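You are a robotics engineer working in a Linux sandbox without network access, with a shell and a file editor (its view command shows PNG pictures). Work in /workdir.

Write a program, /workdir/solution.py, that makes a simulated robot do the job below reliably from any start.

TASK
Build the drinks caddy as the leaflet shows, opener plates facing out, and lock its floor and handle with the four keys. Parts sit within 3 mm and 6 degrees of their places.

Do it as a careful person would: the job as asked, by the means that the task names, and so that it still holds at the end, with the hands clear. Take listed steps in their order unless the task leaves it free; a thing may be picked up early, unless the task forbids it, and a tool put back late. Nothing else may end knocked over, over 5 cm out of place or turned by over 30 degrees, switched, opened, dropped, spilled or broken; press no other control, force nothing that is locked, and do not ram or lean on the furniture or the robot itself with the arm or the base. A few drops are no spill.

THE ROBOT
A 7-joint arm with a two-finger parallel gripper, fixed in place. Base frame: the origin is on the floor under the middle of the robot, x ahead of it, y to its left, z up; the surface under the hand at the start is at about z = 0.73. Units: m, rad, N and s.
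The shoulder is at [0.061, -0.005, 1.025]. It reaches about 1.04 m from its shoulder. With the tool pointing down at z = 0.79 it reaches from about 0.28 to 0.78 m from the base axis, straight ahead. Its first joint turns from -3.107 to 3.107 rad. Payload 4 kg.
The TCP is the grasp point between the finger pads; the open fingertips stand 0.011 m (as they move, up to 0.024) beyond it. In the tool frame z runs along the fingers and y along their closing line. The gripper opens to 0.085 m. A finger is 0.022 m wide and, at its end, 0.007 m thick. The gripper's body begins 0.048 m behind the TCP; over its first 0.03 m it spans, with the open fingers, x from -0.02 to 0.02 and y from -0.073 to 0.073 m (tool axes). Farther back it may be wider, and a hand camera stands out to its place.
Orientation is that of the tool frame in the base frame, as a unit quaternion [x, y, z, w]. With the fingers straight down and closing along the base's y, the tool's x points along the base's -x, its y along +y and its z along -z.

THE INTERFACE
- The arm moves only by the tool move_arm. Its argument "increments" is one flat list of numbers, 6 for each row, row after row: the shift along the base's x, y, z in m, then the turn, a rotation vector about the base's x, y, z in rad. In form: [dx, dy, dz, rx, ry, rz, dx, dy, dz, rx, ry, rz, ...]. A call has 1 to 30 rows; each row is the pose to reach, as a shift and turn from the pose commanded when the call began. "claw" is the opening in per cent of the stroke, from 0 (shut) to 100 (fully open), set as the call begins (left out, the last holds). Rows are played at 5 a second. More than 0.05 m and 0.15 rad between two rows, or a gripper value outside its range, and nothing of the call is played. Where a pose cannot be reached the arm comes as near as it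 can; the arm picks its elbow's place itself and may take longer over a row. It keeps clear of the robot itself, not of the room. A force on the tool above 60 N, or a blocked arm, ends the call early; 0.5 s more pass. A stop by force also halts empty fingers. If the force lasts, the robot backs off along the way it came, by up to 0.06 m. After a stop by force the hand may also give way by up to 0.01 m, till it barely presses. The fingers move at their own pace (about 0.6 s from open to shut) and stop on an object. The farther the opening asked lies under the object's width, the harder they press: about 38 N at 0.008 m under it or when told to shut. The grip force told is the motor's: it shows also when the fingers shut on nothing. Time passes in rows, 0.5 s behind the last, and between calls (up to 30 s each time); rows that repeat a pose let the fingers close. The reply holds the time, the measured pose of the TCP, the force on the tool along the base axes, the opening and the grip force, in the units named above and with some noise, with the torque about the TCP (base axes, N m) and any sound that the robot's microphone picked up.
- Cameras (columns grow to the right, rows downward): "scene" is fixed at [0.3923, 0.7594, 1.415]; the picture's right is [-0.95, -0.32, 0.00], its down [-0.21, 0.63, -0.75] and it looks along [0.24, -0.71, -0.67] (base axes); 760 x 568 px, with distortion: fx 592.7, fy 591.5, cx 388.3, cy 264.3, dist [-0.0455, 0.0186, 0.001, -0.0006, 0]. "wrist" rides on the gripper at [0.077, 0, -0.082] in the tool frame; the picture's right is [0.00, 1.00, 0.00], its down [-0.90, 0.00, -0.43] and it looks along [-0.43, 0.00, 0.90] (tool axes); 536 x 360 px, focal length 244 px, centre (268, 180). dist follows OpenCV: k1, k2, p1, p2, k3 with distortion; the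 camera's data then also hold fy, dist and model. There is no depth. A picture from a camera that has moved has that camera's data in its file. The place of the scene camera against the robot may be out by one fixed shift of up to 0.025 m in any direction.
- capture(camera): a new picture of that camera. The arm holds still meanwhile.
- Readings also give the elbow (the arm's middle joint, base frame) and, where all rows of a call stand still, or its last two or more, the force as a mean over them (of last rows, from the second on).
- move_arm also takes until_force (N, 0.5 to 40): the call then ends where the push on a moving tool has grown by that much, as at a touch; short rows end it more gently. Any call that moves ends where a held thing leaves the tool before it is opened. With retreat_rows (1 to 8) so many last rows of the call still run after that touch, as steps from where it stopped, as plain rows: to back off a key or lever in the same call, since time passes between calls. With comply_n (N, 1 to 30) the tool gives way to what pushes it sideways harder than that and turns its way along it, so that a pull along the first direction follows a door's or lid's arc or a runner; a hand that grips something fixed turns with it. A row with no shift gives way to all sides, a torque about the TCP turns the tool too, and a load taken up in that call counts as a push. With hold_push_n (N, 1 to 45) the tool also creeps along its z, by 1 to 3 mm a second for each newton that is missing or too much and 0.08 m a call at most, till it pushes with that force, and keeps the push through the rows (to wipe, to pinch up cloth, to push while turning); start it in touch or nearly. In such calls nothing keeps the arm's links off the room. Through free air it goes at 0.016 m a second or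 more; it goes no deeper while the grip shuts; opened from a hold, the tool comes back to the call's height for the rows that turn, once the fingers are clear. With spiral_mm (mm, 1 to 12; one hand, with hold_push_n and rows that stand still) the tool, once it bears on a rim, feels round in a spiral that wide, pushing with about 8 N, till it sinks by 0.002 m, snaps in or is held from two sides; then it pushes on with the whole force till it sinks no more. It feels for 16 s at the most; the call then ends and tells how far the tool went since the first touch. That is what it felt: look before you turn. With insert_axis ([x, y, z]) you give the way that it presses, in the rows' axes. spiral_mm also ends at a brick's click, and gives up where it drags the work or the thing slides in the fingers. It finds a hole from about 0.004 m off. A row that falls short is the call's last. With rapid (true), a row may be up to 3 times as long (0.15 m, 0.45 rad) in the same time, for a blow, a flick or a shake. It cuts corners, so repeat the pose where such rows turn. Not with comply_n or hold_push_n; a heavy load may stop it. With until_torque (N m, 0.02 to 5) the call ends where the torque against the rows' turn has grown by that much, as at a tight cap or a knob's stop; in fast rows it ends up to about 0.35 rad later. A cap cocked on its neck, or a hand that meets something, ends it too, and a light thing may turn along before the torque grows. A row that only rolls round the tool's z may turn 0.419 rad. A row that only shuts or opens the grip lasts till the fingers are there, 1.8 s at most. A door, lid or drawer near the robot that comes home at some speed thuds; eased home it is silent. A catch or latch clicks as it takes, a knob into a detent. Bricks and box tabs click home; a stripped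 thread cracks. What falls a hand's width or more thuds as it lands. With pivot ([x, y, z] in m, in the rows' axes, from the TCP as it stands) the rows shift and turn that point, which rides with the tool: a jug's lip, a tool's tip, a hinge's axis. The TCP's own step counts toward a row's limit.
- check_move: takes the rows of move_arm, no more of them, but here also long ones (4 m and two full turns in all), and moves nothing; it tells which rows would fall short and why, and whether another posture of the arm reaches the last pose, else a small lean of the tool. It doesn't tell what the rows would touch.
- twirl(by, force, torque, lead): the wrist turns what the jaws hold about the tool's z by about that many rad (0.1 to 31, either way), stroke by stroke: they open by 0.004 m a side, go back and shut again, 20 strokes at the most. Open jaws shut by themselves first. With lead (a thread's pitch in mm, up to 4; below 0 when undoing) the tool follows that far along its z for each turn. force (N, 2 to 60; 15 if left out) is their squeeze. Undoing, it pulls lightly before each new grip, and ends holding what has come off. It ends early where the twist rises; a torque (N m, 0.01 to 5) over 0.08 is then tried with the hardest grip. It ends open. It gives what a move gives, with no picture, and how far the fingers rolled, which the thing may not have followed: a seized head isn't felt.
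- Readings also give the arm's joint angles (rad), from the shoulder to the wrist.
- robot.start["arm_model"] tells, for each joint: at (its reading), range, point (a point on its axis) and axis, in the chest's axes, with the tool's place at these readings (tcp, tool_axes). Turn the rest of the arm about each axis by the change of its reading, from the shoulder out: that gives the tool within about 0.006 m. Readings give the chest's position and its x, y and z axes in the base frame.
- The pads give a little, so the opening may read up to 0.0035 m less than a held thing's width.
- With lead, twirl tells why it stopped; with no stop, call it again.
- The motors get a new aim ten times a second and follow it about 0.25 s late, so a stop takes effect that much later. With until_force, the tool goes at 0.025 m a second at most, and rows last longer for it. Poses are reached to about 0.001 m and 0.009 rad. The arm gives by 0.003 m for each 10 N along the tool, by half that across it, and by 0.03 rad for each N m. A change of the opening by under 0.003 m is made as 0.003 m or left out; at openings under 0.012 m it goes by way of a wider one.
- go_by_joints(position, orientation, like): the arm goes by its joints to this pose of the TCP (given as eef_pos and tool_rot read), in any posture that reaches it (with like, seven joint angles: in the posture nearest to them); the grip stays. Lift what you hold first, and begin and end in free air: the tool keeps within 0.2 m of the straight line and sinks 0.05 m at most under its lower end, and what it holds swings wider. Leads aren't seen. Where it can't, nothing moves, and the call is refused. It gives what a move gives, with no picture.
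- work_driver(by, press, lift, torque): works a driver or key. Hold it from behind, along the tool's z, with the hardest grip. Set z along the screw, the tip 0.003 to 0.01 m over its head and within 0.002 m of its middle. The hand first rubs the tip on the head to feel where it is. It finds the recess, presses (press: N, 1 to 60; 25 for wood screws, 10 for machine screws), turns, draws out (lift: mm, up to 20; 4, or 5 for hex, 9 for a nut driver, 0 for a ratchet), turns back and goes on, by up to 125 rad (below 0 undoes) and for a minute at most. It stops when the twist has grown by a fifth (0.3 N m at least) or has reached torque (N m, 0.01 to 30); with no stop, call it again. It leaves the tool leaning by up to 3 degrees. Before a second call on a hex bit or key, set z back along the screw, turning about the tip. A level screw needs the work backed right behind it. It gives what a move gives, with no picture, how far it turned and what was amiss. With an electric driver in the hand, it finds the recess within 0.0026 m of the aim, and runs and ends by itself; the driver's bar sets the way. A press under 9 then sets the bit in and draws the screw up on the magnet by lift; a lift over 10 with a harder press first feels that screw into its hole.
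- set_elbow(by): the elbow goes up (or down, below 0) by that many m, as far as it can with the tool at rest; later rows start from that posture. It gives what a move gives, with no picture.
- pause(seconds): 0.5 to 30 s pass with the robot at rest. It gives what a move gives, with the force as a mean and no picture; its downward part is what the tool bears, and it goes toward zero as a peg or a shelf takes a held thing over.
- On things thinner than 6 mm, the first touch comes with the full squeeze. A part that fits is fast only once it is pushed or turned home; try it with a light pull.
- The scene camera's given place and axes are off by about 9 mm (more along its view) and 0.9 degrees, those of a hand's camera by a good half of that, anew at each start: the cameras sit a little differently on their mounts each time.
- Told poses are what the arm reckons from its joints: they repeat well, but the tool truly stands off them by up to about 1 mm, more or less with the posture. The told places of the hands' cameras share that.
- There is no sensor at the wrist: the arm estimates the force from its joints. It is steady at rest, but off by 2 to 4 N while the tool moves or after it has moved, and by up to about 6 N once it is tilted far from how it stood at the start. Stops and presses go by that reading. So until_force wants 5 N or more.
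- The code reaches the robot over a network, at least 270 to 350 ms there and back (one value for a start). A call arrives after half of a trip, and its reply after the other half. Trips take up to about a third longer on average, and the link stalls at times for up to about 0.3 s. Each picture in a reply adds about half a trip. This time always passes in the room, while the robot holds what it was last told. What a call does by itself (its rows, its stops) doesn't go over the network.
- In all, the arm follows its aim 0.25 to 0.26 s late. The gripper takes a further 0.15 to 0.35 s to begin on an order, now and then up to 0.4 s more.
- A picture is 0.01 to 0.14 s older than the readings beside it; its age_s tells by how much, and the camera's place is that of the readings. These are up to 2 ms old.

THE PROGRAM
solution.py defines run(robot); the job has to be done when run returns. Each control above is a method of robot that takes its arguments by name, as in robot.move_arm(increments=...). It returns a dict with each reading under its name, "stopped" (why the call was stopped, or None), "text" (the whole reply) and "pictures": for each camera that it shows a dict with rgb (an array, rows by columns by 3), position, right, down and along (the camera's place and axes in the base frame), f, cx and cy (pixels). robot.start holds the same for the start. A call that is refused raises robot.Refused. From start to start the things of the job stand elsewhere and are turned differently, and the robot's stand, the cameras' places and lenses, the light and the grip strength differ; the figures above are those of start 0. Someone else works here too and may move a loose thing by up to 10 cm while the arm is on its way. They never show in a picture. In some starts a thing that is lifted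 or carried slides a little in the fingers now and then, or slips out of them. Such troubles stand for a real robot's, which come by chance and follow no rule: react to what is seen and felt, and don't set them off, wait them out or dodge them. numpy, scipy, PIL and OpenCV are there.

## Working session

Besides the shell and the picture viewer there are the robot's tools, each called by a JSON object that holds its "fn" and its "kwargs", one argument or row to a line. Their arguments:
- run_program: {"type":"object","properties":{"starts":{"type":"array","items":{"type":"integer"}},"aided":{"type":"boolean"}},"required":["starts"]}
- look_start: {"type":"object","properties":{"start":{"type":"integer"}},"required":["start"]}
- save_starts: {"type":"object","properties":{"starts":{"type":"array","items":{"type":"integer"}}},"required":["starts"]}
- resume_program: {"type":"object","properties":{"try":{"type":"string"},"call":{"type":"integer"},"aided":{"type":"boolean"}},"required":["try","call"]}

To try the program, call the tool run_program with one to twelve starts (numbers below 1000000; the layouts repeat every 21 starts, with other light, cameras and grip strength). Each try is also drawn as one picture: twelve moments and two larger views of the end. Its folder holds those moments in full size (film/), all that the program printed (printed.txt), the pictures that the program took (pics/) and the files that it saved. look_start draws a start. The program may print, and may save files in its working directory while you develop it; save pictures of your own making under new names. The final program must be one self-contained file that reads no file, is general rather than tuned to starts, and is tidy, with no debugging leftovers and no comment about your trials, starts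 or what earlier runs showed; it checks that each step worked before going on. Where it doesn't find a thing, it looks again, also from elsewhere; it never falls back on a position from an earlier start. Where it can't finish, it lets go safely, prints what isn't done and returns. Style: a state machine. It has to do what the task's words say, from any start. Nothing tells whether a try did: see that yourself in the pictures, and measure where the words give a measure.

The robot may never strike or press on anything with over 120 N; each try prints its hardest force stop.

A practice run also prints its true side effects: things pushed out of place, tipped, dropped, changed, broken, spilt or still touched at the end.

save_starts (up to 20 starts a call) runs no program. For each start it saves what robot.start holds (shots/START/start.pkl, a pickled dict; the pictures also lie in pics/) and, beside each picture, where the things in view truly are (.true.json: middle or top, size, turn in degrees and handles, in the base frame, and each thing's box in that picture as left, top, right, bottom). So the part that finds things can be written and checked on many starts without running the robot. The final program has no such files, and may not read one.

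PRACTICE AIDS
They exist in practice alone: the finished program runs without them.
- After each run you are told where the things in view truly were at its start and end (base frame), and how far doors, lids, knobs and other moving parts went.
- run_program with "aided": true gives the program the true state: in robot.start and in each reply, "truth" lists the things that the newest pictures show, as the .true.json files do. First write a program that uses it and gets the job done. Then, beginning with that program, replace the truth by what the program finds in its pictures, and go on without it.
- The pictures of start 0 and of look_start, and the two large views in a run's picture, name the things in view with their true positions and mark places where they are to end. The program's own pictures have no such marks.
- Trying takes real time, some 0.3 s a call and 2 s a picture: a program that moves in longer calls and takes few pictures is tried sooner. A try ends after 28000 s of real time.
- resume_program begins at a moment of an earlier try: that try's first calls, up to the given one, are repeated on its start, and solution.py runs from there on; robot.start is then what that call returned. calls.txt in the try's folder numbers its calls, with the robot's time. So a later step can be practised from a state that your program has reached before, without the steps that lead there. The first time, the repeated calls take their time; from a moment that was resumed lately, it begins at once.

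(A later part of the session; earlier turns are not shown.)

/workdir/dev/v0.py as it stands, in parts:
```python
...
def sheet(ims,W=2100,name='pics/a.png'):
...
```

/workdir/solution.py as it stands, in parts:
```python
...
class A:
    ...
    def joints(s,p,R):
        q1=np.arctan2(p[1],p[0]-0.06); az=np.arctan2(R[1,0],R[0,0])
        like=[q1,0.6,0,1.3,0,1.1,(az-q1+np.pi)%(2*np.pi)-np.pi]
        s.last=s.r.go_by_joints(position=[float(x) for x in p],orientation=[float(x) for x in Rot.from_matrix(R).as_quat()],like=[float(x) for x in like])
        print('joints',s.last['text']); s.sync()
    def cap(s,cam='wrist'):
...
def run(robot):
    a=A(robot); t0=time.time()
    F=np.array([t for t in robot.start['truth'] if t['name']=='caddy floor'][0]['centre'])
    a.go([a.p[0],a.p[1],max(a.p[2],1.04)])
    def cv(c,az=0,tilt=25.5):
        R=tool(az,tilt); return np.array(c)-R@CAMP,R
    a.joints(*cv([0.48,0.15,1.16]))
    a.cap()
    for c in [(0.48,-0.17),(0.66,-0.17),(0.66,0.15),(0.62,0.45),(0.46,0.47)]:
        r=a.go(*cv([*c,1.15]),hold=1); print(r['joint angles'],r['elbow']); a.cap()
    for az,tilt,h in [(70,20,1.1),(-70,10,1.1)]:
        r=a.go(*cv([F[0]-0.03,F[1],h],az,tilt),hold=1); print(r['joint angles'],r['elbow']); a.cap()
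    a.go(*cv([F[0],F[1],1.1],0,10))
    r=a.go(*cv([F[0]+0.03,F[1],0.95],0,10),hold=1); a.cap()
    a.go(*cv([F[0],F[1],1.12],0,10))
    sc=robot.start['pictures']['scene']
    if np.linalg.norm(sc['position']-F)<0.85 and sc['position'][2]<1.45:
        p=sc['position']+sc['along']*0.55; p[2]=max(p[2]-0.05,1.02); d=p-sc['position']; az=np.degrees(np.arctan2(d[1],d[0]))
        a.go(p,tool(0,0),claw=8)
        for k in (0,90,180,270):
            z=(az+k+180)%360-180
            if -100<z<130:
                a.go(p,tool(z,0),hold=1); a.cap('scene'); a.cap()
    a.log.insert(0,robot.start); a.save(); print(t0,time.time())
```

{"fn": "run_program", "kwargs": {
  "starts": [0,4,5,10,12,14],
  "aided": true
}}

```text
start 0: the program ran to its end; ended at 39 s after 21 calls; force stops 0; side effects: none; picture: runs/006_start0/film.png
truly, at the start (base frame, m): caddy floor middle [0.659, 0.153, 0.742], turned -105.0 degrees; caddy end middle [0.59, 0.358, 0.844], turned 53.0 degrees; caddy side middle [0.624, 0.402, 0.774], turned -127.0 degrees; cross divider middle [0.655, 0.444, 0.762], turned -127.0 degrees; caddy end middle [0.674, -0.134, 0.844], turned -115.0 degrees; caddy side middle [0.65, -0.184, 0.774], turned -115.0 degrees; short divider middle [0.628, -0.231, 0.762], turned -115.0 degrees; caddy handle middle [0.804, 0.082, 0.739], turned 84.0 degrees; tusk key middle [0.539, -0.085, 0.751], turned 93.0 degrees; tusk key middle [0.518, -0.002, 0.751], turned 122.0 degrees; tusk key middle [0.727, -0.038, 0.751], turned -85.0 degrees; tusk key middle [0.614, -0.018, 0.751], turned 36.0 degrees; board rack middle [0.652, -0.181, 0.743], turned -115.0 degrees; key block middle [0.518, 0.12, 0.742], turned -90.0 degrees
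truly, at the end (base frame, m): caddy floor middle [0.659, 0.153, 0.742], turned -105.0 degrees; caddy end middle [0.59, 0.358, 0.844], turned 53.0 degrees; caddy side middle [0.624, 0.402, 0.774], turned -127.0 degrees; cross divider middle [0.655, 0.444, 0.762], turned -127.0 degrees; caddy end middle [0.674, -0.134, 0.844], turned -115.0 degrees; caddy side middle [0.65, -0.184, 0.774], turned -115.0 degrees; short divider middle [0.628, -0.231, 0.762], turned -115.0 degrees; caddy handle middle [0.804, 0.082, 0.739], turned 84.0 degrees; tusk key middle [0.539, -0.085, 0.751], turned 93.0 degrees; tusk key middle [0.518, -0.002, 0.751], turned 122.0 degrees; tusk key middle [0.727, -0.038, 0.751], turned -85.0 degrees; tusk key middle [0.614, -0.018, 0.751], turned 36.0 degrees; key block middle [0.518, 0.12, 0.742], turned -90.0 degrees; end rack middle [0.621, 0.399, 0.743], turned -127.0 degrees; caddy leaflet middle [0.966, 0.191, 0.863], turned -92.0 degrees; board rack middle [0.652, -0.181, 0.743], turned -115.0 degrees
joints time_s: 7.9
eef_pos: [0.4454, 0.1503, 1.0524]
tool_rot: [0.976, 0.0, 0.22, 0.001]
contact_force: [0.9, 0.3, 0.8]
ft_torque: [-0.05, 0.12, -0.09]
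gripper_width: 0.0852
gripper_force: 0.0
joint angles: [0.166, 0.014, -0.37, 1.927, 0.309, 0.838, -0.7]
elbow: [0.0639, -0.0049, 1.4458]
chest position: [-0.0, -0.0, 1.0247]
chest axes: [[1.0, 0.0, 0.0], [0.0, 1.0, 0.0], [0.0, 0.0, 1.0]]
[-0.386, 0.031, 0.218, 1.941, -0.346, 0.826, 0.792] [0.072, -0.0112, 1.4451]
[-0.258, 0.398, 0.176, 1.468, -0.314, 0.888, 0.557] [0.2169, -0.0468, 1.4121]
[0.478, 0.382, 0.215, 1.496, 0.061, 0.841, -0.328] [0.2031, 0.0679, 1.4151]
[0.958, 0.738, 0.264, 0.888, 0.145, 1.215, -0.82] [0.2279, 0.2302, 1.335]
[1.278, 0.541, 0.295, 1.248, 0.255, 1.148, -1.121] [0.1279, 0.207, 1.385]
[-0.489, 0.747, -0.998, 1.314, 0.358, 1.145, 0.812] [0.305, -0.1402, 1.337]
[0.396, 0.73, -0.14, 0.939, 0.267, 1.511, -1.749] [0.3198, 0.103, 1.339]
1798213937.0459716 1798213981.3347976

start 4: the program ran to its end; ended at 41 s after 21 calls; force stops 0; side effects: none; picture: runs/006_start4/film.png
truly, at the start (base frame, m): caddy floor middle [0.557, 0.245, 0.742], turned -90.0 degrees; caddy end middle [0.564, 0.441, 0.844], turned 84.0 degrees; caddy side middle [0.57, 0.497, 0.774], turned -96.0 degrees; cross divider middle [0.576, 0.549, 0.762], turned -96.0 degrees; caddy end middle [0.577, -0.023, 0.844], turned -87.0 degrees; caddy side middle [0.58, -0.079, 0.774], turned -87.0 degrees; short divider middle [0.583, -0.131, 0.762], turned -87.0 degrees; caddy handle middle [0.69, 0.212, 0.739], turned -81.0 degrees; tusk key middle [0.431, 0.413, 0.751], turned 130.0 degrees; tusk key middle [0.564, 0.039, 0.751], turned -167.0 degrees; tusk key middle [0.383, 0.047, 0.751], turned -106.0 degrees; tusk key middle [0.472, 0.07, 0.751], turned 2.0 degrees; key block middle [0.418, 0.22, 0.742], turned -90.0 degrees; end rack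 middle [0.57, 0.493, 0.743], turned -96.0 degrees; caddy leaflet middle [0.874, 0.269, 0.863], turned -79.0 degrees; board rack middle [0.58, -0.075, 0.743], turned -87.0 degrees
truly, at the end (base frame, m): caddy floor middle [0.557, 0.245, 0.742], turned -90.0 degrees; caddy end middle [0.564, 0.441, 0.844], turned 84.0 degrees; caddy side middle [0.57, 0.497, 0.774], turned -96.0 degrees; cross divider middle [0.576, 0.549, 0.762], turned -96.0 degrees; caddy end middle [0.577, -0.023, 0.844], turned -87.0 degrees; caddy side middle [0.58, -0.079, 0.774], turned -87.0 degrees; short divider middle [0.583, -0.131, 0.762], turned -87.0 degrees; caddy handle middle [0.69, 0.212, 0.739], turned -81.0 degrees; tusk key middle [0.431, 0.413, 0.751], turned 130.0 degrees; tusk key middle [0.564, 0.039, 0.751], turned -167.0 degrees; tusk key middle [0.383, 0.047, 0.751], turned -106.0 degrees; tusk key middle [0.472, 0.07, 0.751], turned 2.0 degrees; key block middle [0.418, 0.22, 0.742], turned -90.0 degrees; end rack middle [0.57, 0.493, 0.743], turned -96.0 degrees; caddy leaflet middle [0.874, 0.269, 0.863], turned -79.0 degrees; board rack middle [0.58, -0.075, 0.743], turned -87.0 degrees
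joints time_s: 10.9
eef_pos: [0.4455, 0.1499, 1.0527]
tool_rot: [0.976, 0.001, 0.22, 0.001]
contact_force: [1.1, -3.0, 2.6]
ft_torque: [0.43, 0.12, 0.15]
gripper_width: 0.0851
gripper_force: 0.0
joint angles: [0.19, 0.012, -0.346, 1.929, 0.307, 0.838, -0.696]
elbow: [0.0641, -0.0052, 1.4459]
chest position: [0.0002, 0.0, 1.0248]
chest axes: [[1.0, 0.0, 0.0], [0.0, 1.0, 0.0], [0.0, 0.0, 1.0]]
[-0.248, 0.03, 0.368, 1.946, -0.363, 0.829, 0.812] [0.073, -0.009, 1.4451]
[-0.168, 0.405, 0.316, 1.47, -0.394, 0.908, 0.618] [0.2251, -0.0341, 1.4111]
[0.597, 0.391, 0.391, 1.499, -0.045, 0.843, -0.244] [0.1982, 0.0871, 1.4128]
[1.011, 0.745, 0.391, 0.894, 0.042, 1.208, -0.771] [0.2171, 0.24, 1.332]
[1.374, 0.557, 0.469, 1.253, 0.143, 1.133, -1.045] [0.1099, 0.2191, 1.3811]
[-0.269, 0.45, -0.742, 1.637, 0.045, 0.922, 0.813] [0.2309, -0.055, 1.4048]
[0.716, 0.621, 0.047, 1.127, 0.143, 1.45, -1.92] [0.2489, 0.157, 1.3669]
1798213965.454098 1798214011.5281293

start 5: the program ran to its end; ended at 44 s after 21 calls; force stops 0; side effects: none; picture: runs/006_start5/film.png
truly, at the start (base frame, m): caddy floor middle [0.613, 0.22, 0.742], turned -90.0 degrees; caddy end middle [0.602, 0.458, 0.844], turned 126.0 degrees; caddy side middle [0.569, 0.503, 0.774], turned -54.0 degrees; cross divider middle [0.538, 0.545, 0.762], turned -54.0 degrees; caddy end middle [0.537, 0.022, 0.844], turned -95.0 degrees; caddy side middle [0.533, -0.034, 0.774], turned -95.0 degrees; short divider middle [0.529, -0.085, 0.762], turned -95.0 degrees; caddy handle middle [0.731, 0.208, 0.739], turned 89.0 degrees; tusk key middle [0.761, 0.374, 0.751], turned -41.0 degrees; tusk key middle [0.581, 0.363, 0.751], turned 11.0 degrees; tusk key middle [0.505, 0.169, 0.751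], turned 149.0 degrees; tusk key middle [0.618, -0.132, 0.751], turned -92.0 degrees; key block middle [0.468, 0.22, 0.742], turned -90.0 degrees; end rack middle [0.571, 0.5, 0.743], turned -54.0 degrees; board rack middle [0.533, -0.03, 0.743], turned -95.0 degrees
truly, at the end (base frame, m): caddy floor middle [0.613, 0.22, 0.742], turned -90.0 degrees; caddy end middle [0.602, 0.458, 0.844], turned 126.0 degrees; caddy side middle [0.569, 0.503, 0.774], turned -54.0 degrees; cross divider middle [0.538, 0.545, 0.762], turned -54.0 degrees; caddy end middle [0.537, 0.022, 0.844], turned -95.0 degrees; caddy side middle [0.533, -0.034, 0.774], turned -95.0 degrees; short divider middle [0.529, -0.085, 0.762], turned -95.0 degrees; caddy handle middle [0.731, 0.208, 0.739], turned 89.0 degrees; tusk key middle [0.761, 0.374, 0.751], turned -41.0 degrees; tusk key middle [0.581, 0.363, 0.751], turned 11.0 degrees; tusk key middle [0.505, 0.169, 0.751], turned 149.0 degrees; tusk key middle [0.618, -0.132, 0.751], turned -92.0 degrees; key block middle [0.468, 0.22, 0.742], turned -90.0 degrees; board rack middle [0.533, -0.03, 0.743], turned -95.0 degrees; end rack middle [0.571, 0.5, 0.743], turned -54.0 degrees; caddy leaflet middle [0.93, 0.235, 0.863], turned -87.0 degrees
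joints time_s: 11.1
eef_pos: [0.4457, 0.1502, 1.0527]
tool_rot: [0.975, -0.001, 0.222, 0.0]
contact_force: [0.4, -0.9, -0.1]
ft_torque: [0.17, 0.01, -0.05]
gripper_width: 0.0851
gripper_force: 0.0
joint angles: [0.199, 0.01, -0.337, 1.93, 0.305, 0.833, -0.7]
elbow: [0.0631, -0.005, 1.4457]
chest position: [0.0, -0.0001, 1.0249]
chest axes: [[1.0, 0.0, 0.0], [0.0, 1.0, 0.0], [0.0, 0.0, 1.0]]
[-0.232, 0.028, 0.379, 1.948, -0.356, 0.826, 0.806] [0.0729, -0.0088, 1.4451]
[-0.157, 0.405, 0.325, 1.471, -0.393, 0.906, 0.618] [0.225, -0.032, 1.4111]
[0.6, 0.391, 0.394, 1.497, -0.044, 0.846, -0.244] [0.1981, 0.087, 1.413]
[1.009, 0.747, 0.393, 0.888, 0.04, 1.215, -0.766] [0.218, 0.2401, 1.3319]
[1.367, 0.557, 0.464, 1.248, 0.143, 1.141, -1.037] [0.1111, 0.219, 1.38]
[-0.288, 0.567, -0.747, 1.471, 0.129, 1.005, 0.829] [0.2709, -0.07, 1.382]
[0.628, 0.7, 0.079, 0.988, 0.119, 1.492, -1.799] [0.283, 0.155, 1.347]
1798213962.5110915 1798214010.2881956

start 10: the program ran to its end; ended at 40 s after 21 calls; force stops 0; side effects: none; picture: runs/006_start10/film.png
truly, at the start (base frame, m): caddy floor middle [0.662, 0.138, 0.742], turned -84.0 degrees; caddy end middle [0.639, 0.317, 0.844], turned 109.0 degrees; caddy side middle [0.621, 0.37, 0.774], turned -71.0 degrees; cross divider middle [0.603, 0.419, 0.762], turned -71.0 degrees; caddy end middle [0.737, -0.095, 0.844], turned -114.0 degrees; caddy side middle [0.713, -0.146, 0.774], turned -114.0 degrees; short divider middle [0.692, -0.194, 0.762], turned -114.0 degrees; caddy handle middle [0.809, 0.219, 0.739], turned 96.0 degrees; tusk key middle [0.825, -0.001, 0.751], turned -144.0 degrees; tusk key middle [0.59, -0.017, 0.751], turned 24.0 degrees; tusk key middle [0.57, -0.111, 0.751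], turned -32.0 degrees; tusk key middle [0.489, -0.007, 0.751], turned -89.0 degrees; board rack middle [0.715, -0.143, 0.743], turned -114.0 degrees; polishing cloth middle [0.63, -0.48, 0.751], its own corners [[0.543, -0.446, 0.739], [0.589, -0.489, 0.732], [0.592, -0.533, 0.755], [0.753, -0.393, 0.731]], 28% lying open
truly, at the end (base frame, m): caddy floor middle [0.662, 0.138, 0.742], turned -84.0 degrees; caddy end middle [0.639, 0.317, 0.844], turned 109.0 degrees; caddy side middle [0.621, 0.37, 0.774], turned -71.0 degrees; cross divider middle [0.603, 0.419, 0.762], turned -71.0 degrees; caddy end middle [0.737, -0.095, 0.844], turned -114.0 degrees; caddy side middle [0.713, -0.146, 0.774], turned -114.0 degrees; short divider middle [0.692, -0.194, 0.762], turned -114.0 degrees; caddy handle middle [0.809, 0.219, 0.739], turned 96.0 degrees; tusk key middle [0.825, -0.001, 0.751], turned -144.0 degrees; tusk key middle [0.59, -0.017, 0.751], turned 24.0 degrees; tusk key middle [0.57, -0.111, 0.751], turned -32.0 degrees; tusk key middle [0.489, -0.007, 0.751], turned -89.0 degrees; key block middle [0.518, 0.12, 0.742], turned -90.0 degrees; end rack middle [0.622, 0.366, 0.743], turned -71.0 degrees; board rack middle [0.715, -0.143, 0.743], turned -114.0 degrees; caddy leaflet middle [0.983, 0.11, 0.863], turned -83.0 degrees
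joints time_s: 7.0
eef_pos: [0.4453, 0.1506, 1.0527]
tool_rot: [0.975, 0.0, 0.221, 0.002]
contact_force: [-1.6, -0.6, -0.3]
ft_torque: [-0.02, -0.42, -0.14]
gripper_width: 0.0851
gripper_force: 0.1
joint angles: [0.229, 0.01, -0.309, 1.93, 0.312, 0.836, -0.705]
elbow: [0.064, -0.0049, 1.4459]
chest position: [0.0001, 0.0001, 1.0248]
chest axes: [[1.0, 0.0, 0.0], [0.0, 1.0, 0.0], [0.0, 0.0, 1.0]]
[-0.208, 0.031, 0.41, 1.944, -0.363, 0.833, 0.815] [0.074, -0.0091, 1.445]
[-0.143, 0.41, 0.353, 1.468, -0.414, 0.916, 0.634] [0.2269, -0.03, 1.4099]
[0.613, 0.394, 0.419, 1.499, -0.066, 0.848, -0.225] [0.1979, 0.0899, 1.4121]
[1.031, 0.75, 0.447, 0.895, -0.005, 1.21, -0.745] [0.2139, 0.2451, 1.3309]
[1.396, 0.564, 0.518, 1.251, 0.108, 1.134, -1.016] [0.1049, 0.2229, 1.379]
[-0.445, 0.698, -0.834, 1.297, 0.218, 1.145, 0.941] [0.2981, -0.122, 1.35]
[0.422, 0.71, -0.016, 0.967, 0.182, 1.478, -1.672] [0.3121, 0.1069, 1.344]
1798213939.189503 1798213986.0685096

start 12: the program ran to its end; ended at 37 s after 21 calls; force stops 0; side effects: none; picture: runs/006_start12/film.png
truly, at the start (base frame, m): caddy floor middle [0.613, 0.12, 0.742], turned -90.0 degrees; caddy end middle [0.62, 0.322, 0.844], turned 95.0 degrees; caddy side middle [0.615, 0.378, 0.774], turned -85.0 degrees; cross divider middle [0.61, 0.43, 0.762], turned -85.0 degrees; caddy end middle [0.573, -0.065, 0.844], turned -126.0 degrees; caddy side middle [0.541, -0.111, 0.774], turned -126.0 degrees; short divider middle [0.51, -0.153, 0.762], turned -126.0 degrees; caddy handle middle [0.747, 0.114, 0.739], turned -91.0 degrees; tusk key middle [0.442, 0.253, 0.751], turned -37.0 degrees; tusk key middle [0.602, 0.262, 0.751], turned 138.0 degrees; tusk key middle [0.506, 0.03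, 0.751], turned 12.0 degrees; tusk key middle [0.507, 0.293, 0.751], turned 166.0 degrees; board rack middle [0.543, -0.107, 0.743], turned -126.0 degrees; key block middle [0.468, 0.12, 0.742], turned -90.0 degrees
truly, at the end (base frame, m): caddy floor middle [0.613, 0.12, 0.742], turned -90.0 degrees; caddy end middle [0.62, 0.322, 0.844], turned 95.0 degrees; caddy side middle [0.615, 0.378, 0.774], turned -85.0 degrees; cross divider middle [0.61, 0.43, 0.762], turned -85.0 degrees; caddy end middle [0.573, -0.065, 0.844], turned -126.0 degrees; caddy side middle [0.541, -0.111, 0.774], turned -126.0 degrees; short divider middle [0.51, -0.153, 0.762], turned -126.0 degrees; caddy handle middle [0.747, 0.114, 0.739], turned -91.0 degrees; tusk key middle [0.442, 0.253, 0.751], turned -37.0 degrees; tusk key middle [0.602, 0.262, 0.751], turned 138.0 degrees; tusk key middle [0.506, 0.03, 0.751], turned 12.0 degrees; tusk key middle [0.507, 0.293, 0.751], turned 166.0 degrees; key block middle [0.468, 0.12, 0.742], turned -90.0 degrees; board rack middle [0.543, -0.107, 0.743], turned -126.0 degrees; end rack middle [0.615, 0.374, 0.743], turned -85.0 degrees; caddy leaflet middle [0.916, 0.039, 0.863], turned -85.0 degrees
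joints time_s: 6.9
eef_pos: [0.4456, 0.1508, 1.0529]
tool_rot: [0.975, 0.001, 0.221, 0.001]
contact_force: [-1.4, 0.2, 2.0]
ft_torque: [-0.1, -0.21, 0.15]
gripper_width: 0.0853
gripper_force: 0.1
joint angles: [0.248, 0.01, -0.29, 1.929, 0.307, 0.836, -0.696]
elbow: [0.0641, -0.0048, 1.446]
chest position: [-0.0001, 0.0001, 1.0249]
chest axes: [[1.0, 0.0, 0.0], [0.0, 1.0, 0.0], [0.0, 0.0, 1.0]]
[-0.187, 0.03, 0.426, 1.946, -0.358, 0.827, 0.805] [0.0741, -0.0092, 1.4452]
[-0.131, 0.408, 0.368, 1.47, -0.417, 0.916, 0.634] [0.2269, -0.0277, 1.4103]
[0.632, 0.398, 0.443, 1.499, -0.075, 0.85, -0.22] [0.197, 0.0932, 1.4121]
[1.038, 0.756, 0.469, 0.888, -0.023, 1.216, -0.738] [0.2132, 0.2471, 1.3289]
[1.41, 0.565, 0.541, 1.253, 0.093, 1.134, -1.011] [0.1029, 0.2252, 1.3779]
[-0.517, 0.557, -0.754, 1.492, 0.066, 1.058, 1.063] [0.2469, -0.1141, 1.3839]
[0.457, 0.571, 0.042, 1.22, 0.152, 1.367, -1.679] [0.2659, 0.0961, 1.3791]
1798213939.1258492 1798213982.9717963

start 14: the program ran to its end; ended at 42 s after 21 calls; force stops 0; side effects: none; picture: runs/006_start14/film.png
truly, at the start (base frame, m): caddy floor middle [0.545, 0.233, 0.742], turned 85.0 degrees; caddy end middle [0.571, 0.424, 0.844], turned 105.0 degrees; caddy side middle [0.556, 0.478, 0.774], turned -75.0 degrees; cross divider middle [0.542, 0.528, 0.762], turned -75.0 degrees; caddy end middle [0.549, -0.092, 0.844], turned -94.0 degrees; caddy side middle [0.546, -0.148, 0.774], turned -94.0 degrees; short divider middle [0.542, -0.2, 0.762], turned -94.0 degrees; caddy handle middle [0.675, 0.085, 0.739], turned -93.0 degrees; tusk key middle [0.423, 0.503, 0.751], turned -101.0 degrees; tusk key middle [0.361, 0.16, 0.751], turned 21.0 degrees; tusk key middle [0.42, -0.126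, 0.751], turned -112.0 degrees; tusk key middle [0.405, 0.455, 0.751], turned -73.0 degrees; key block middle [0.418, 0.17, 0.742], turned -90.0 degrees; end rack middle [0.557, 0.474, 0.743], turned -75.0 degrees; caddy leaflet middle [0.863, 0.211, 0.863], turned -84.0 degrees
truly, at the end (base frame, m): caddy floor middle [0.545, 0.233, 0.742], turned 85.0 degrees; caddy end middle [0.571, 0.424, 0.844], turned 105.0 degrees; caddy side middle [0.556, 0.478, 0.774], turned -75.0 degrees; cross divider middle [0.542, 0.528, 0.762], turned -75.0 degrees; caddy end middle [0.549, -0.092, 0.844], turned -94.0 degrees; caddy side middle [0.546, -0.148, 0.774], turned -94.0 degrees; short divider middle [0.542, -0.2, 0.762], turned -94.0 degrees; caddy handle middle [0.675, 0.085, 0.739], turned -93.0 degrees; tusk key middle [0.423, 0.503, 0.751], turned -101.0 degrees; tusk key middle [0.361, 0.16, 0.751], turned 21.0 degrees; tusk key middle [0.42, -0.126, 0.751], turned -112.0 degrees; tusk key middle [0.405, 0.455, 0.751], turned -73.0 degrees; key block middle [0.418, 0.17, 0.742], turned -90.0 degrees; end rack middle [0.557, 0.474, 0.743], turned -75.0 degrees; caddy leaflet middle [0.863, 0.211, 0.863], turned -84.0 degrees
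joints time_s: 11.5
eef_pos: [0.4461, 0.1507, 1.0529]
tool_rot: [0.976, 0.001, 0.22, 0.001]
contact_force: [-0.6, 0.6, -0.7]
ft_torque: [0.01, -0.18, -0.06]
gripper_width: 0.0851
gripper_force: 0.1
joint angles: [0.145, 0.016, -0.391, 1.925, 0.307, 0.84, -0.696]
elbow: [0.0651, -0.0049, 1.4461]
chest position: [-0.0001, 0.0001, 1.0249]
chest axes: [[1.0, 0.0, 0.0], [0.0, 1.0, 0.0], [0.0, 0.0, 1.0]]
[-0.29, 0.03, 0.321, 1.944, -0.353, 0.831, 0.805] [0.0731, -0.01, 1.445]
[-0.262, 0.4, 0.178, 1.468, -0.319, 0.89, 0.564] [0.2179, -0.048, 1.4121]
[0.478, 0.38, 0.216, 1.501, 0.059, 0.838, -0.323] [0.2021, 0.0668, 1.415]
[0.965, 0.731, 0.271, 0.904, 0.143, 1.203, -0.82] [0.2249, 0.229, 1.3368]
[1.283, 0.541, 0.304, 1.251, 0.251, 1.145, -1.121] [0.1271, 0.2079, 1.384]
[-0.408, 0.466, -0.911, 1.688, 0.134, 0.911, 0.75] [0.2259, -0.0812, 1.4031]
[0.616, 0.586, -0.126, 1.199, 0.234, 1.433, -1.988] [0.252, 0.1299, 1.3762]
1798213938.8432043 1798213983.0424013
```

```bash
cd /workdir; ls runs; for r in runs/00[6-9]* runs/01*; do tail -1 $r/printed.txt; done
```

```text
002_start1
003_start4
004_start4
005_start3
006_start0
006_start10
006_start12
006_start14
006_start4
006_start5
1798213937.0459716 1798213981.3347976
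1798213939.189503 1798213986.0685096
1798213939.1258492 1798213982.9717963
1798213938.8432043 1798213983.0424013
1798213965.454098 1798214011.5281293
1798213962.5110915 1798214010.2881956tail: cannot open 'runs/01*/printed.txt' for reading: No such file or directory
```

```bash
cd /workdir; sed -i "s/; print(r\['joint angles'\],r\['elbow'\])//; s/print('joints',s.last\['text'\]); //; s/; print(t0,time.time())//; s/if np.linalg.norm(sc\['position'\]-F)<0.85 and sc\['position'\]\[2\]<1.45:/if sc['position'][2]<1.36:/; s/p=sc\['position'\]+sc\['along'\]\*0.55; p\[2\]=max(p\[2\]-0.05,1.02)/p=np.array([0.33,0.42,1.0])/" solution.py; tail -12 solution.py
```

```text
    a.go(*cv([F[0],F[1],1.1],0,10))
    r=a.go(*cv([F[0]+0.03,F[1],0.95],0,10),hold=1); a.cap()
    a.go(*cv([F[0],F[1],1.12],0,10))
    sc=robot.start['pictures']['scene']
    if sc['position'][2]<1.36:
        p=np.array([0.33,0.42,1.0]); d=p-sc['position']; az=np.degrees(np.arctan2(d[1],d[0]))
        a.go(p,tool(0,0),claw=8)
        for k in (0,90,180,270):
            z=(az+k+180)%360-180
            if -100<z<130:
                a.go(p,tool(z,0),hold=1); a.cap('scene'); a.cap()
    a.log.insert(0,robot.start); a.save()
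```

{"fn": "run_program", "kwargs": {
  "starts": [1,2,6,7,8,9,15,18],
  "aided": true
}}

```text
start 1: the program ran to its end; ended at 42 s after 21 calls; force stops 0; side effects: none; picture: runs/007_start1/film.png
truly, at the start (base frame, m): caddy floor middle [0.56, 0.07, 0.742], turned -102.0 degrees; caddy end middle [0.49, 0.378, 0.844], turned 89.0 degrees; caddy side middle [0.491, 0.434, 0.774], turned -91.0 degrees; cross divider middle [0.492, 0.486, 0.762], turned -91.0 degrees; caddy end middle [0.614, -0.124, 0.844], turned -93.0 degrees; caddy side middle [0.611, -0.18, 0.774], turned -93.0 degrees; short divider middle [0.608, -0.232, 0.762], turned -93.0 degrees; caddy handle middle [0.643, 0.368, 0.739], turned -80.0 degrees; tusk key middle [0.44, 0.31, 0.751], turned 69.0 degrees; tusk key middle [0.374, 0.329, 0.751], turned 132.0 degrees; tusk key middle [0.424, 0.031, 0.751], turned 42.0 degrees; tusk key middle [0.349, -0.051, 0.751], turned 25.0 degrees; end rack middle [0.491, 0.43, 0.743], turned -91.0 degrees; key block middle [0.368, 0.12, 0.742], turned -90.0 degrees
truly, at the end (base frame, m): caddy floor middle [0.56, 0.07, 0.742], turned -102.0 degrees; caddy end middle [0.49, 0.378, 0.844], turned 89.0 degrees; caddy side middle [0.491, 0.434, 0.774], turned -91.0 degrees; cross divider middle [0.492, 0.486, 0.762], turned -91.0 degrees; caddy end middle [0.614, -0.124, 0.844], turned -93.0 degrees; caddy side middle [0.611, -0.18, 0.774], turned -93.0 degrees; short divider middle [0.608, -0.232, 0.762], turned -93.0 degrees; caddy handle middle [0.643, 0.368, 0.739], turned -80.0 degrees; tusk key middle [0.44, 0.31, 0.751], turned 69.0 degrees; tusk key middle [0.374, 0.329, 0.751], turned 132.0 degrees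; tusk key middle [0.424, 0.031, 0.751], turned 42.0 degrees; tusk key middle [0.349, -0.051, 0.751], turned 25.0 degrees; key block middle [0.368, 0.12, 0.742], turned -90.0 degrees; caddy leaflet middle [0.813, 0.158, 0.863], turned -89.0 degrees; board rack middle [0.611, -0.176, 0.743], turned -93.0 degrees

start 2: the program ran to its end; ended at 39 s after 21 calls; force stops 0; side effects: none; picture: runs/007_start2/film.png
truly, at the start (base frame, m): caddy floor middle [0.609, 0.081, 0.742], turned -81.0 degrees; caddy end middle [0.615, 0.319, 0.844], turned 65.0 degrees; caddy side middle [0.638, 0.37, 0.774], turned -115.0 degrees; cross divider middle [0.66, 0.417, 0.762], turned -115.0 degrees; caddy end middle [0.714, -0.186, 0.844], turned -104.0 degrees; caddy side middle [0.7, -0.24, 0.774], turned -104.0 degrees; short divider middle [0.687, -0.29, 0.762], turned -104.0 degrees; caddy handle middle [0.747, 0.075, 0.739], turned -89.0 degrees; tusk key middle [0.624, -0.114, 0.751], turned 67.0 degrees; tusk key middle [0.666, 0.242, 0.751], turned -67.0 degrees; tusk key middle [0.503, -0.144, 0.751], turned 119.0 degrees; tusk key middle [0.528, 0.239, 0.751], turned -164.0 degrees; key block middle [0.468, 0.07, 0.742], turned -90.0 degrees; board rack middle [0.701, -0.236, 0.743], turned -104.0 degrees
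truly, at the end (base frame, m): caddy floor middle [0.609, 0.081, 0.742], turned -81.0 degrees; caddy end middle [0.615, 0.319, 0.844], turned 65.0 degrees; caddy side middle [0.638, 0.37, 0.774], turned -115.0 degrees; cross divider middle [0.66, 0.417, 0.762], turned -115.0 degrees; caddy end middle [0.714, -0.186, 0.844], turned -104.0 degrees; caddy side middle [0.7, -0.24, 0.774], turned -104.0 degrees; short divider middle [0.687, -0.29, 0.762], turned -104.0 degrees; caddy handle middle [0.747, 0.075, 0.739], turned -89.0 degrees; tusk key middle [0.624, -0.114, 0.751], turned 67.0 degrees; tusk key middle [0.666, 0.242, 0.751], turned -67.0 degrees; tusk key middle [0.503, -0.144, 0.751], turned 119.0 degrees; tusk key middle [0.528, 0.239, 0.751], turned -164.0 degrees; key block middle [0.468, 0.07, 0.742], turned -90.0 degrees; caddy leaflet middle [0.885, 0.115, 0.863], turned -91.0 degrees; end rack middle [0.637, 0.366, 0.743], turned -115.0 degrees

start 6: the program ran to its end; ended at 39 s after 21 calls; force stops 0; side effects: none; picture: runs/007_start6/film.png
truly, at the start (base frame, m): caddy floor middle [0.546, 0.154, 0.742], turned -96.0 degrees; caddy end middle [0.478, 0.45, 0.844], turned 86.0 degrees; caddy side middle [0.482, 0.506, 0.774], turned -94.0 degrees; cross divider middle [0.486, 0.558, 0.762], turned -94.0 degrees; caddy end middle [0.567, -0.015, 0.844], turned -84.0 degrees; caddy side middle [0.574, -0.071, 0.774], turned -84.0 degrees; short divider middle [0.579, -0.122, 0.762], turned -84.0 degrees; caddy handle middle [0.689, 0.235, 0.739], turned -96.0 degrees; tusk key middle [0.558, 0.371, 0.751], turned 142.0 degrees; tusk key middle [0.426, 0.359, 0.751], turned -131.0 degrees; tusk key middle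 [0.398, 0.089, 0.751], turned -99.0 degrees; tusk key middle [0.695, 0.065, 0.751], turned -94.0 degrees; board rack middle [0.573, -0.067, 0.743], turned -84.0 degrees; polishing cloth middle [0.53, -0.38, 0.751], its own corners [[0.442, -0.346, 0.739], [0.489, -0.389, 0.732], [0.492, -0.433, 0.755], [0.653, -0.293, 0.731]], 28% lying open; oil bottle middle [0.708, -0.33, 0.767], turned -90.0 degrees; board wax tin middle [0.708, -0.43, 0.744], turned -90.0 degrees
truly, at the end (base frame, m): caddy floor middle [0.546, 0.154, 0.742], turned -96.0 degrees; caddy end middle [0.478, 0.45, 0.844], turned 86.0 degrees; caddy side middle [0.482, 0.506, 0.774], turned -94.0 degrees; cross divider middle [0.486, 0.558, 0.762], turned -94.0 degrees; caddy end middle [0.567, -0.015, 0.844], turned -84.0 degrees; caddy side middle [0.574, -0.071, 0.774], turned -84.0 degrees; short divider middle [0.579, -0.122, 0.762], turned -84.0 degrees; caddy handle middle [0.689, 0.235, 0.739], turned -96.0 degrees; tusk key middle [0.558, 0.371, 0.751], turned 142.0 degrees; tusk key middle [0.426, 0.359, 0.751], turned -131.0 degrees; tusk key middle [0.398, 0.089, 0.751], turned -99.0 degrees; tusk key middle [0.695, 0.065, 0.751], turned -94.0 degrees; key block middle [0.418, 0.22, 0.742], turned -90.0 degrees; board rack middle [0.573, -0.067, 0.743], turned -84.0 degrees

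start 7: the program ran to its end; ended at 41 s after 21 calls; force stops 0; side effects: none; picture: runs/007_start7/film.png
truly, at the start (base frame, m): caddy floor middle [0.574, 0.125, 0.742], turned -93.0 degrees; caddy end middle [0.557, 0.363, 0.844], turned 74.0 degrees; caddy side middle [0.572, 0.417, 0.774], turned -106.0 degrees; cross divider middle [0.586, 0.467, 0.762], turned -106.0 degrees; caddy end middle [0.605, -0.123, 0.844], turned -70.0 degrees; caddy side middle [0.625, -0.176, 0.774], turned -70.0 degrees; short divider middle [0.643, -0.224, 0.762], turned -70.0 degrees; caddy handle middle [0.72, 0.152, 0.739], turned -91.0 degrees; tusk key middle [0.395, -0.023, 0.751], turned 131.0 degrees; tusk key middle [0.388, 0.302, 0.751], turned 83.0 degrees; tusk key middle [0.581, 0.273, 0.751], turned 98.0 degrees; tusk key middle [0.466, -0.052, 0.751], turned -169.0 degrees; end rack middle [0.571, 0.413, 0.743], turned -106.0 degrees; key block middle [0.418, 0.12, 0.742], turned -90.0 degrees
truly, at the end (base frame, m): caddy floor middle [0.574, 0.125, 0.742], turned -93.0 degrees; caddy end middle [0.557, 0.363, 0.844], turned 74.0 degrees; caddy side middle [0.572, 0.417, 0.774], turned -106.0 degrees; cross divider middle [0.586, 0.467, 0.762], turned -106.0 degrees; caddy end middle [0.605, -0.123, 0.844], turned -70.0 degrees; caddy side middle [0.625, -0.176, 0.774], turned -70.0 degrees; short divider middle [0.643, -0.224, 0.762], turned -70.0 degrees; caddy handle middle [0.72, 0.152, 0.739], turned -91.0 degrees; tusk key middle [0.395, -0.023, 0.751], turned 131.0 degrees; tusk key middle [0.388, 0.302, 0.751], turned 83.0 degrees; tusk key middle [0.581, 0.273, 0.751], turned 98.0 degrees; tusk key middle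 [0.466, -0.052, 0.751], turned -169.0 degrees; key block middle [0.418, 0.12, 0.742], turned -90.0 degrees; caddy leaflet middle [0.853, 0.187, 0.863], turned -89.0 degrees; end rack middle [0.571, 0.413, 0.743], turned -106.0 degrees; board rack middle [0.623, -0.172, 0.743], turned -70.0 degrees

start 8: the program ran to its end; ended at 42 s after 21 calls; force stops 0; side effects: none; picture: runs/007_start8/film.png
truly, at the start (base frame, m): caddy floor middle [0.613, 0.174, 0.742], turned -92.0 degrees; caddy end middle [0.614, 0.347, 0.844], turned 79.0 degrees; caddy side middle [0.625, 0.402, 0.774], turned -101.0 degrees; cross divider middle [0.635, 0.453, 0.762], turned -101.0 degrees; caddy end middle [0.521, -0.083, 0.844], turned -96.0 degrees; caddy side middle [0.516, -0.139, 0.774], turned -96.0 degrees; short divider middle [0.51, -0.19, 0.762], turned -96.0 degrees; caddy handle middle [0.739, 0.166, 0.739], turned -90.0 degrees; tusk key middle [0.521, 0.448, 0.751], turned -109.0 degrees; tusk key middle [0.515, 0.025, 0.751], turned 35.0 degrees; tusk key middle [0.578, 0.0, 0.751], turned 107.0 degrees; tusk key middle [0.689, -0.002, 0.751], turned -102.0 degrees; key block middle [0.468, 0.17, 0.742], turned -90.0 degrees; end rack middle [0.624, 0.398, 0.743], turned -101.0 degrees
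truly, at the end (base frame, m): caddy floor middle [0.613, 0.174, 0.742], turned -92.0 degrees; caddy end middle [0.614, 0.347, 0.844], turned 79.0 degrees; caddy side middle [0.625, 0.402, 0.774], turned -101.0 degrees; cross divider middle [0.635, 0.453, 0.762], turned -101.0 degrees; caddy end middle [0.521, -0.083, 0.844], turned -96.0 degrees; caddy side middle [0.516, -0.139, 0.774], turned -96.0 degrees; short divider middle [0.51, -0.19, 0.762], turned -96.0 degrees; caddy handle middle [0.739, 0.166, 0.739], turned -90.0 degrees; tusk key middle [0.521, 0.448, 0.751], turned -109.0 degrees; tusk key middle [0.515, 0.025, 0.751], turned 35.0 degrees; tusk key middle [0.578, 0.0, 0.751], turned 107.0 degrees; tusk key middle [0.689, -0.002, 0.751], turned -102.0 degrees; key block middle [0.468, 0.17, 0.742], turned -90.0 degrees; end rack middle [0.624, 0.398, 0.743], turned -101.0 degrees; caddy leaflet middle [0.876, 0.203, 0.863], turned -89.0 degrees; board rack middle [0.516, -0.135, 0.743], turned -96.0 degrees

start 9: the program ran to its end; ended at 40 s after 21 calls; force stops 0; side effects: none; picture: runs/007_start9/film.png
truly, at the start (base frame, m): caddy floor middle [0.546, 0.097, 0.742], turned -89.0 degrees; caddy end middle [0.628, 0.344, 0.844], turned 101.0 degrees; caddy side middle [0.617, 0.399, 0.774], turned -79.0 degrees; cross divider middle [0.607, 0.45, 0.762], turned -79.0 degrees; caddy end middle [0.518, -0.081, 0.844], turned -75.0 degrees; caddy side middle [0.532, -0.135, 0.774], turned -75.0 degrees; short divider middle [0.546, -0.185, 0.762], turned -75.0 degrees; caddy handle middle [0.692, 0.131, 0.739], turned -81.0 degrees; tusk key middle [0.56, 0.24, 0.751], turned -46.0 degrees; tusk key middle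 [0.659, -0.048, 0.751], turned 23.0 degrees; tusk key middle [0.458, 0.4, 0.751], turned 61.0 degrees; tusk key middle [0.388, -0.021, 0.751], turned -103.0 degrees; board rack middle [0.531, -0.131, 0.743], turned -75.0 degrees; key block middle [0.418, 0.12, 0.742], turned -90.0 degrees
truly, at the end (base frame, m): caddy floor middle [0.546, 0.097, 0.742], turned -89.0 degrees; caddy end middle [0.628, 0.344, 0.844], turned 101.0 degrees; caddy side middle [0.617, 0.399, 0.774], turned -79.0 degrees; cross divider middle [0.607, 0.45, 0.762], turned -79.0 degrees; caddy end middle [0.518, -0.081, 0.844], turned -75.0 degrees; caddy side middle [0.532, -0.135, 0.774], turned -75.0 degrees; short divider middle [0.546, -0.185, 0.762], turned -75.0 degrees; caddy handle middle [0.692, 0.131, 0.739], turned -81.0 degrees; tusk key middle [0.56, 0.24, 0.751], turned -46.0 degrees; tusk key middle [0.659, -0.048, 0.751], turned 23.0 degrees; tusk key middle [0.458, 0.4, 0.751], turned 61.0 degrees; tusk key middle [0.388, -0.021, 0.751], turned -103.0 degrees; key block middle [0.418, 0.12, 0.742], turned -90.0 degrees; board rack middle [0.531, -0.131, 0.743], turned -75.0 degrees; caddy leaflet middle [0.845, 0.021, 0.863], turned -89.0 degrees; end rack middle [0.618, 0.395, 0.743], turned -79.0 degrees

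start 15: the program ran to its end; ended at 55 s after 31 calls; force stops 0; side effects: none; picture: runs/007_start15/film.png
truly, at the start (base frame, m): caddy floor middle [0.56, 0.316, 0.742], turned -89.0 degrees; caddy end middle [0.513, 0.513, 0.844], turned 110.0 degrees; caddy side middle [0.494, 0.566, 0.774], turned -70.0 degrees; cross divider middle [0.476, 0.615, 0.762], turned -70.0 degrees; caddy end middle [0.557, 0.039, 0.844], turned -112.0 degrees; caddy side middle [0.536, -0.013, 0.774], turned -112.0 degrees; short divider middle [0.517, -0.061, 0.762], turned -112.0 degrees; caddy handle middle [0.691, 0.248, 0.739], turned -86.0 degrees; tusk key middle [0.428, 0.105, 0.751], turned 58.0 degrees; tusk key middle [0.579, 0.131, 0.751], turned -110.0 degrees; tusk key middle [0.538, 0.172, 0.751], turned -162.0 degrees; tusk key middle [0.399, 0.384, 0.751], turned -63.0 degrees; key block middle [0.418, 0.27, 0.742], turned -90.0 degrees; end rack middle [0.495, 0.562, 0.743], turned -70.0 degrees
truly, at the end (base frame, m): caddy floor middle [0.56, 0.316, 0.742], turned -89.0 degrees; caddy end middle [0.513, 0.513, 0.844], turned 110.0 degrees; caddy side middle [0.494, 0.566, 0.774], turned -70.0 degrees; cross divider middle [0.476, 0.615, 0.762], turned -70.0 degrees; caddy end middle [0.557, 0.039, 0.844], turned -112.0 degrees; caddy side middle [0.536, -0.013, 0.774], turned -112.0 degrees; caddy handle middle [0.691, 0.248, 0.739], turned -86.0 degrees; tusk key middle [0.428, 0.105, 0.751], turned 58.0 degrees; tusk key middle [0.579, 0.131, 0.751], turned -110.0 degrees; tusk key middle [0.538, 0.172, 0.751], turned -162.0 degrees; tusk key middle [0.399, 0.384, 0.751], turned -63.0 degrees; key block middle [0.418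, 0.27, 0.742], turned -90.0 degrees; end rack middle [0.495, 0.562, 0.743], turned -70.0 degrees

start 18: the program ran to its end; ended at 54 s after 31 calls; force stops 0; side effects: none; picture: runs/007_start18/film.png
truly, at the start (base frame, m): caddy floor middle [0.513, 0.27, 0.742], turned -90.0 degrees; caddy end middle [0.421, 0.506, 0.844], turned 66.0 degrees; caddy side middle [0.443, 0.557, 0.774], turned -114.0 degrees; cross divider middle [0.464, 0.605, 0.762], turned -114.0 degrees; caddy end middle [0.59, 0.073, 0.844], turned -102.0 degrees; caddy side middle [0.578, 0.018, 0.774], turned -102.0 degrees; short divider middle [0.567, -0.032, 0.762], turned -102.0 degrees; caddy handle middle [0.677, 0.397, 0.739], turned -96.0 degrees; tusk key middle [0.358, 0.424, 0.751], turned 10.0 degrees; tusk key middle [0.409, 0.265, 0.751], turned -10.0 degrees; tusk key middle [0.608, 0.426, 0.751], turned -156.0 degrees; tusk key middle [0.372, -0.014, 0.751], turned 70.0 degrees; board rack middle [0.579, 0.022, 0.743], turned -102.0 degrees; polishing cloth middle [0.48, -0.33, 0.751], its own corners [[0.392, -0.296, 0.739], [0.439, -0.339, 0.732], [0.442, -0.383, 0.755], [0.603, -0.243, 0.731]], 28% lying open; oil bottle middle [0.658, -0.28, 0.767], turned -90.0 degrees
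truly, at the end (base frame, m): caddy floor middle [0.513, 0.27, 0.742], turned -90.0 degrees; caddy end middle [0.421, 0.506, 0.844], turned 66.0 degrees; caddy side middle [0.443, 0.557, 0.774], turned -114.0 degrees; cross divider middle [0.464, 0.605, 0.762], turned -114.0 degrees; caddy end middle [0.59, 0.073, 0.844], turned -102.0 degrees; caddy side middle [0.578, 0.018, 0.774], turned -102.0 degrees; short divider middle [0.567, -0.032, 0.762], turned -102.0 degrees; caddy handle middle [0.677, 0.397, 0.739], turned -96.0 degrees; tusk key middle [0.358, 0.424, 0.751], turned 10.0 degrees; tusk key middle [0.409, 0.265, 0.751], turned -10.0 degrees; tusk key middle [0.608, 0.426, 0.751], turned -156.0 degrees; tusk key middle [0.372, -0.014, 0.751], turned 70.0 degrees; key block middle [0.368, 0.27, 0.742], turned -90.0 degrees; end rack middle [0.441, 0.554, 0.743], turned -114.0 degrees
```

```bash
cd /workdir; cat > dev/m2.py <<'E'
from v0 import *
def sproj(pic,X):
    R=np.c_[pic['right'],pic['down'],pic['along']]; c=(X-pic['position'])@R
    K=np.array([[pic['f'],0,pic['cx']],[0,pic['fy'],pic['cy']],[0,0,1.]])
    return cv2.projectPoints(c.reshape(-1,1,3),np.zeros(3),np.zeros(3),K,np.array(pic['dist'],float))[0][:,0]
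ims=[]
def one(d,pic):
    p=np.array(d['eef_pos']); R=Rot.from_quat(d['tool_rot']).as_matrix()
    v=R.T@(p-pic['position']); ax=0 if abs(v[1])>abs(v[0]) else 1
    us=np.arange(-0.09,0.12,1/3200); zs=np.arange(-0.2,0.04,1/3200)
    X=np.zeros((len(zs),len(us),3)); X[...,ax]=us[None]; X[...,2]=zs[:,None]
    u=sproj(pic,X.reshape(-1,3)@R.T+p).reshape(len(zs),len(us),2).astype(np.float32)
    im=cv2.remap(pic['rgb'],u[...,0],u[...,1],cv2.INTER_CUBIC); im=((im/255.)**0.6*255).astype(np.uint8)
    for z in range(-200,40,10):
        for x in range(-90,120,10): cv2.circle(im,(int((x+90)*3.2),int((z+200)*3.2)),2 if x%50==0 and z%50==0 else 1,(0,255,255) if x and z else (255,0,255),-1)
    ims.append(im)
for s in (15,18):
    for d in pickle.load(open(f'runs/007_start{s}/log.pkl','rb'))[1:]:
        if 'scene' in d['pictures']: one(d,d['pictures']['scene'])
sheet(ims)
E
python3 dev/m2.py
```

```text
(no output)
```

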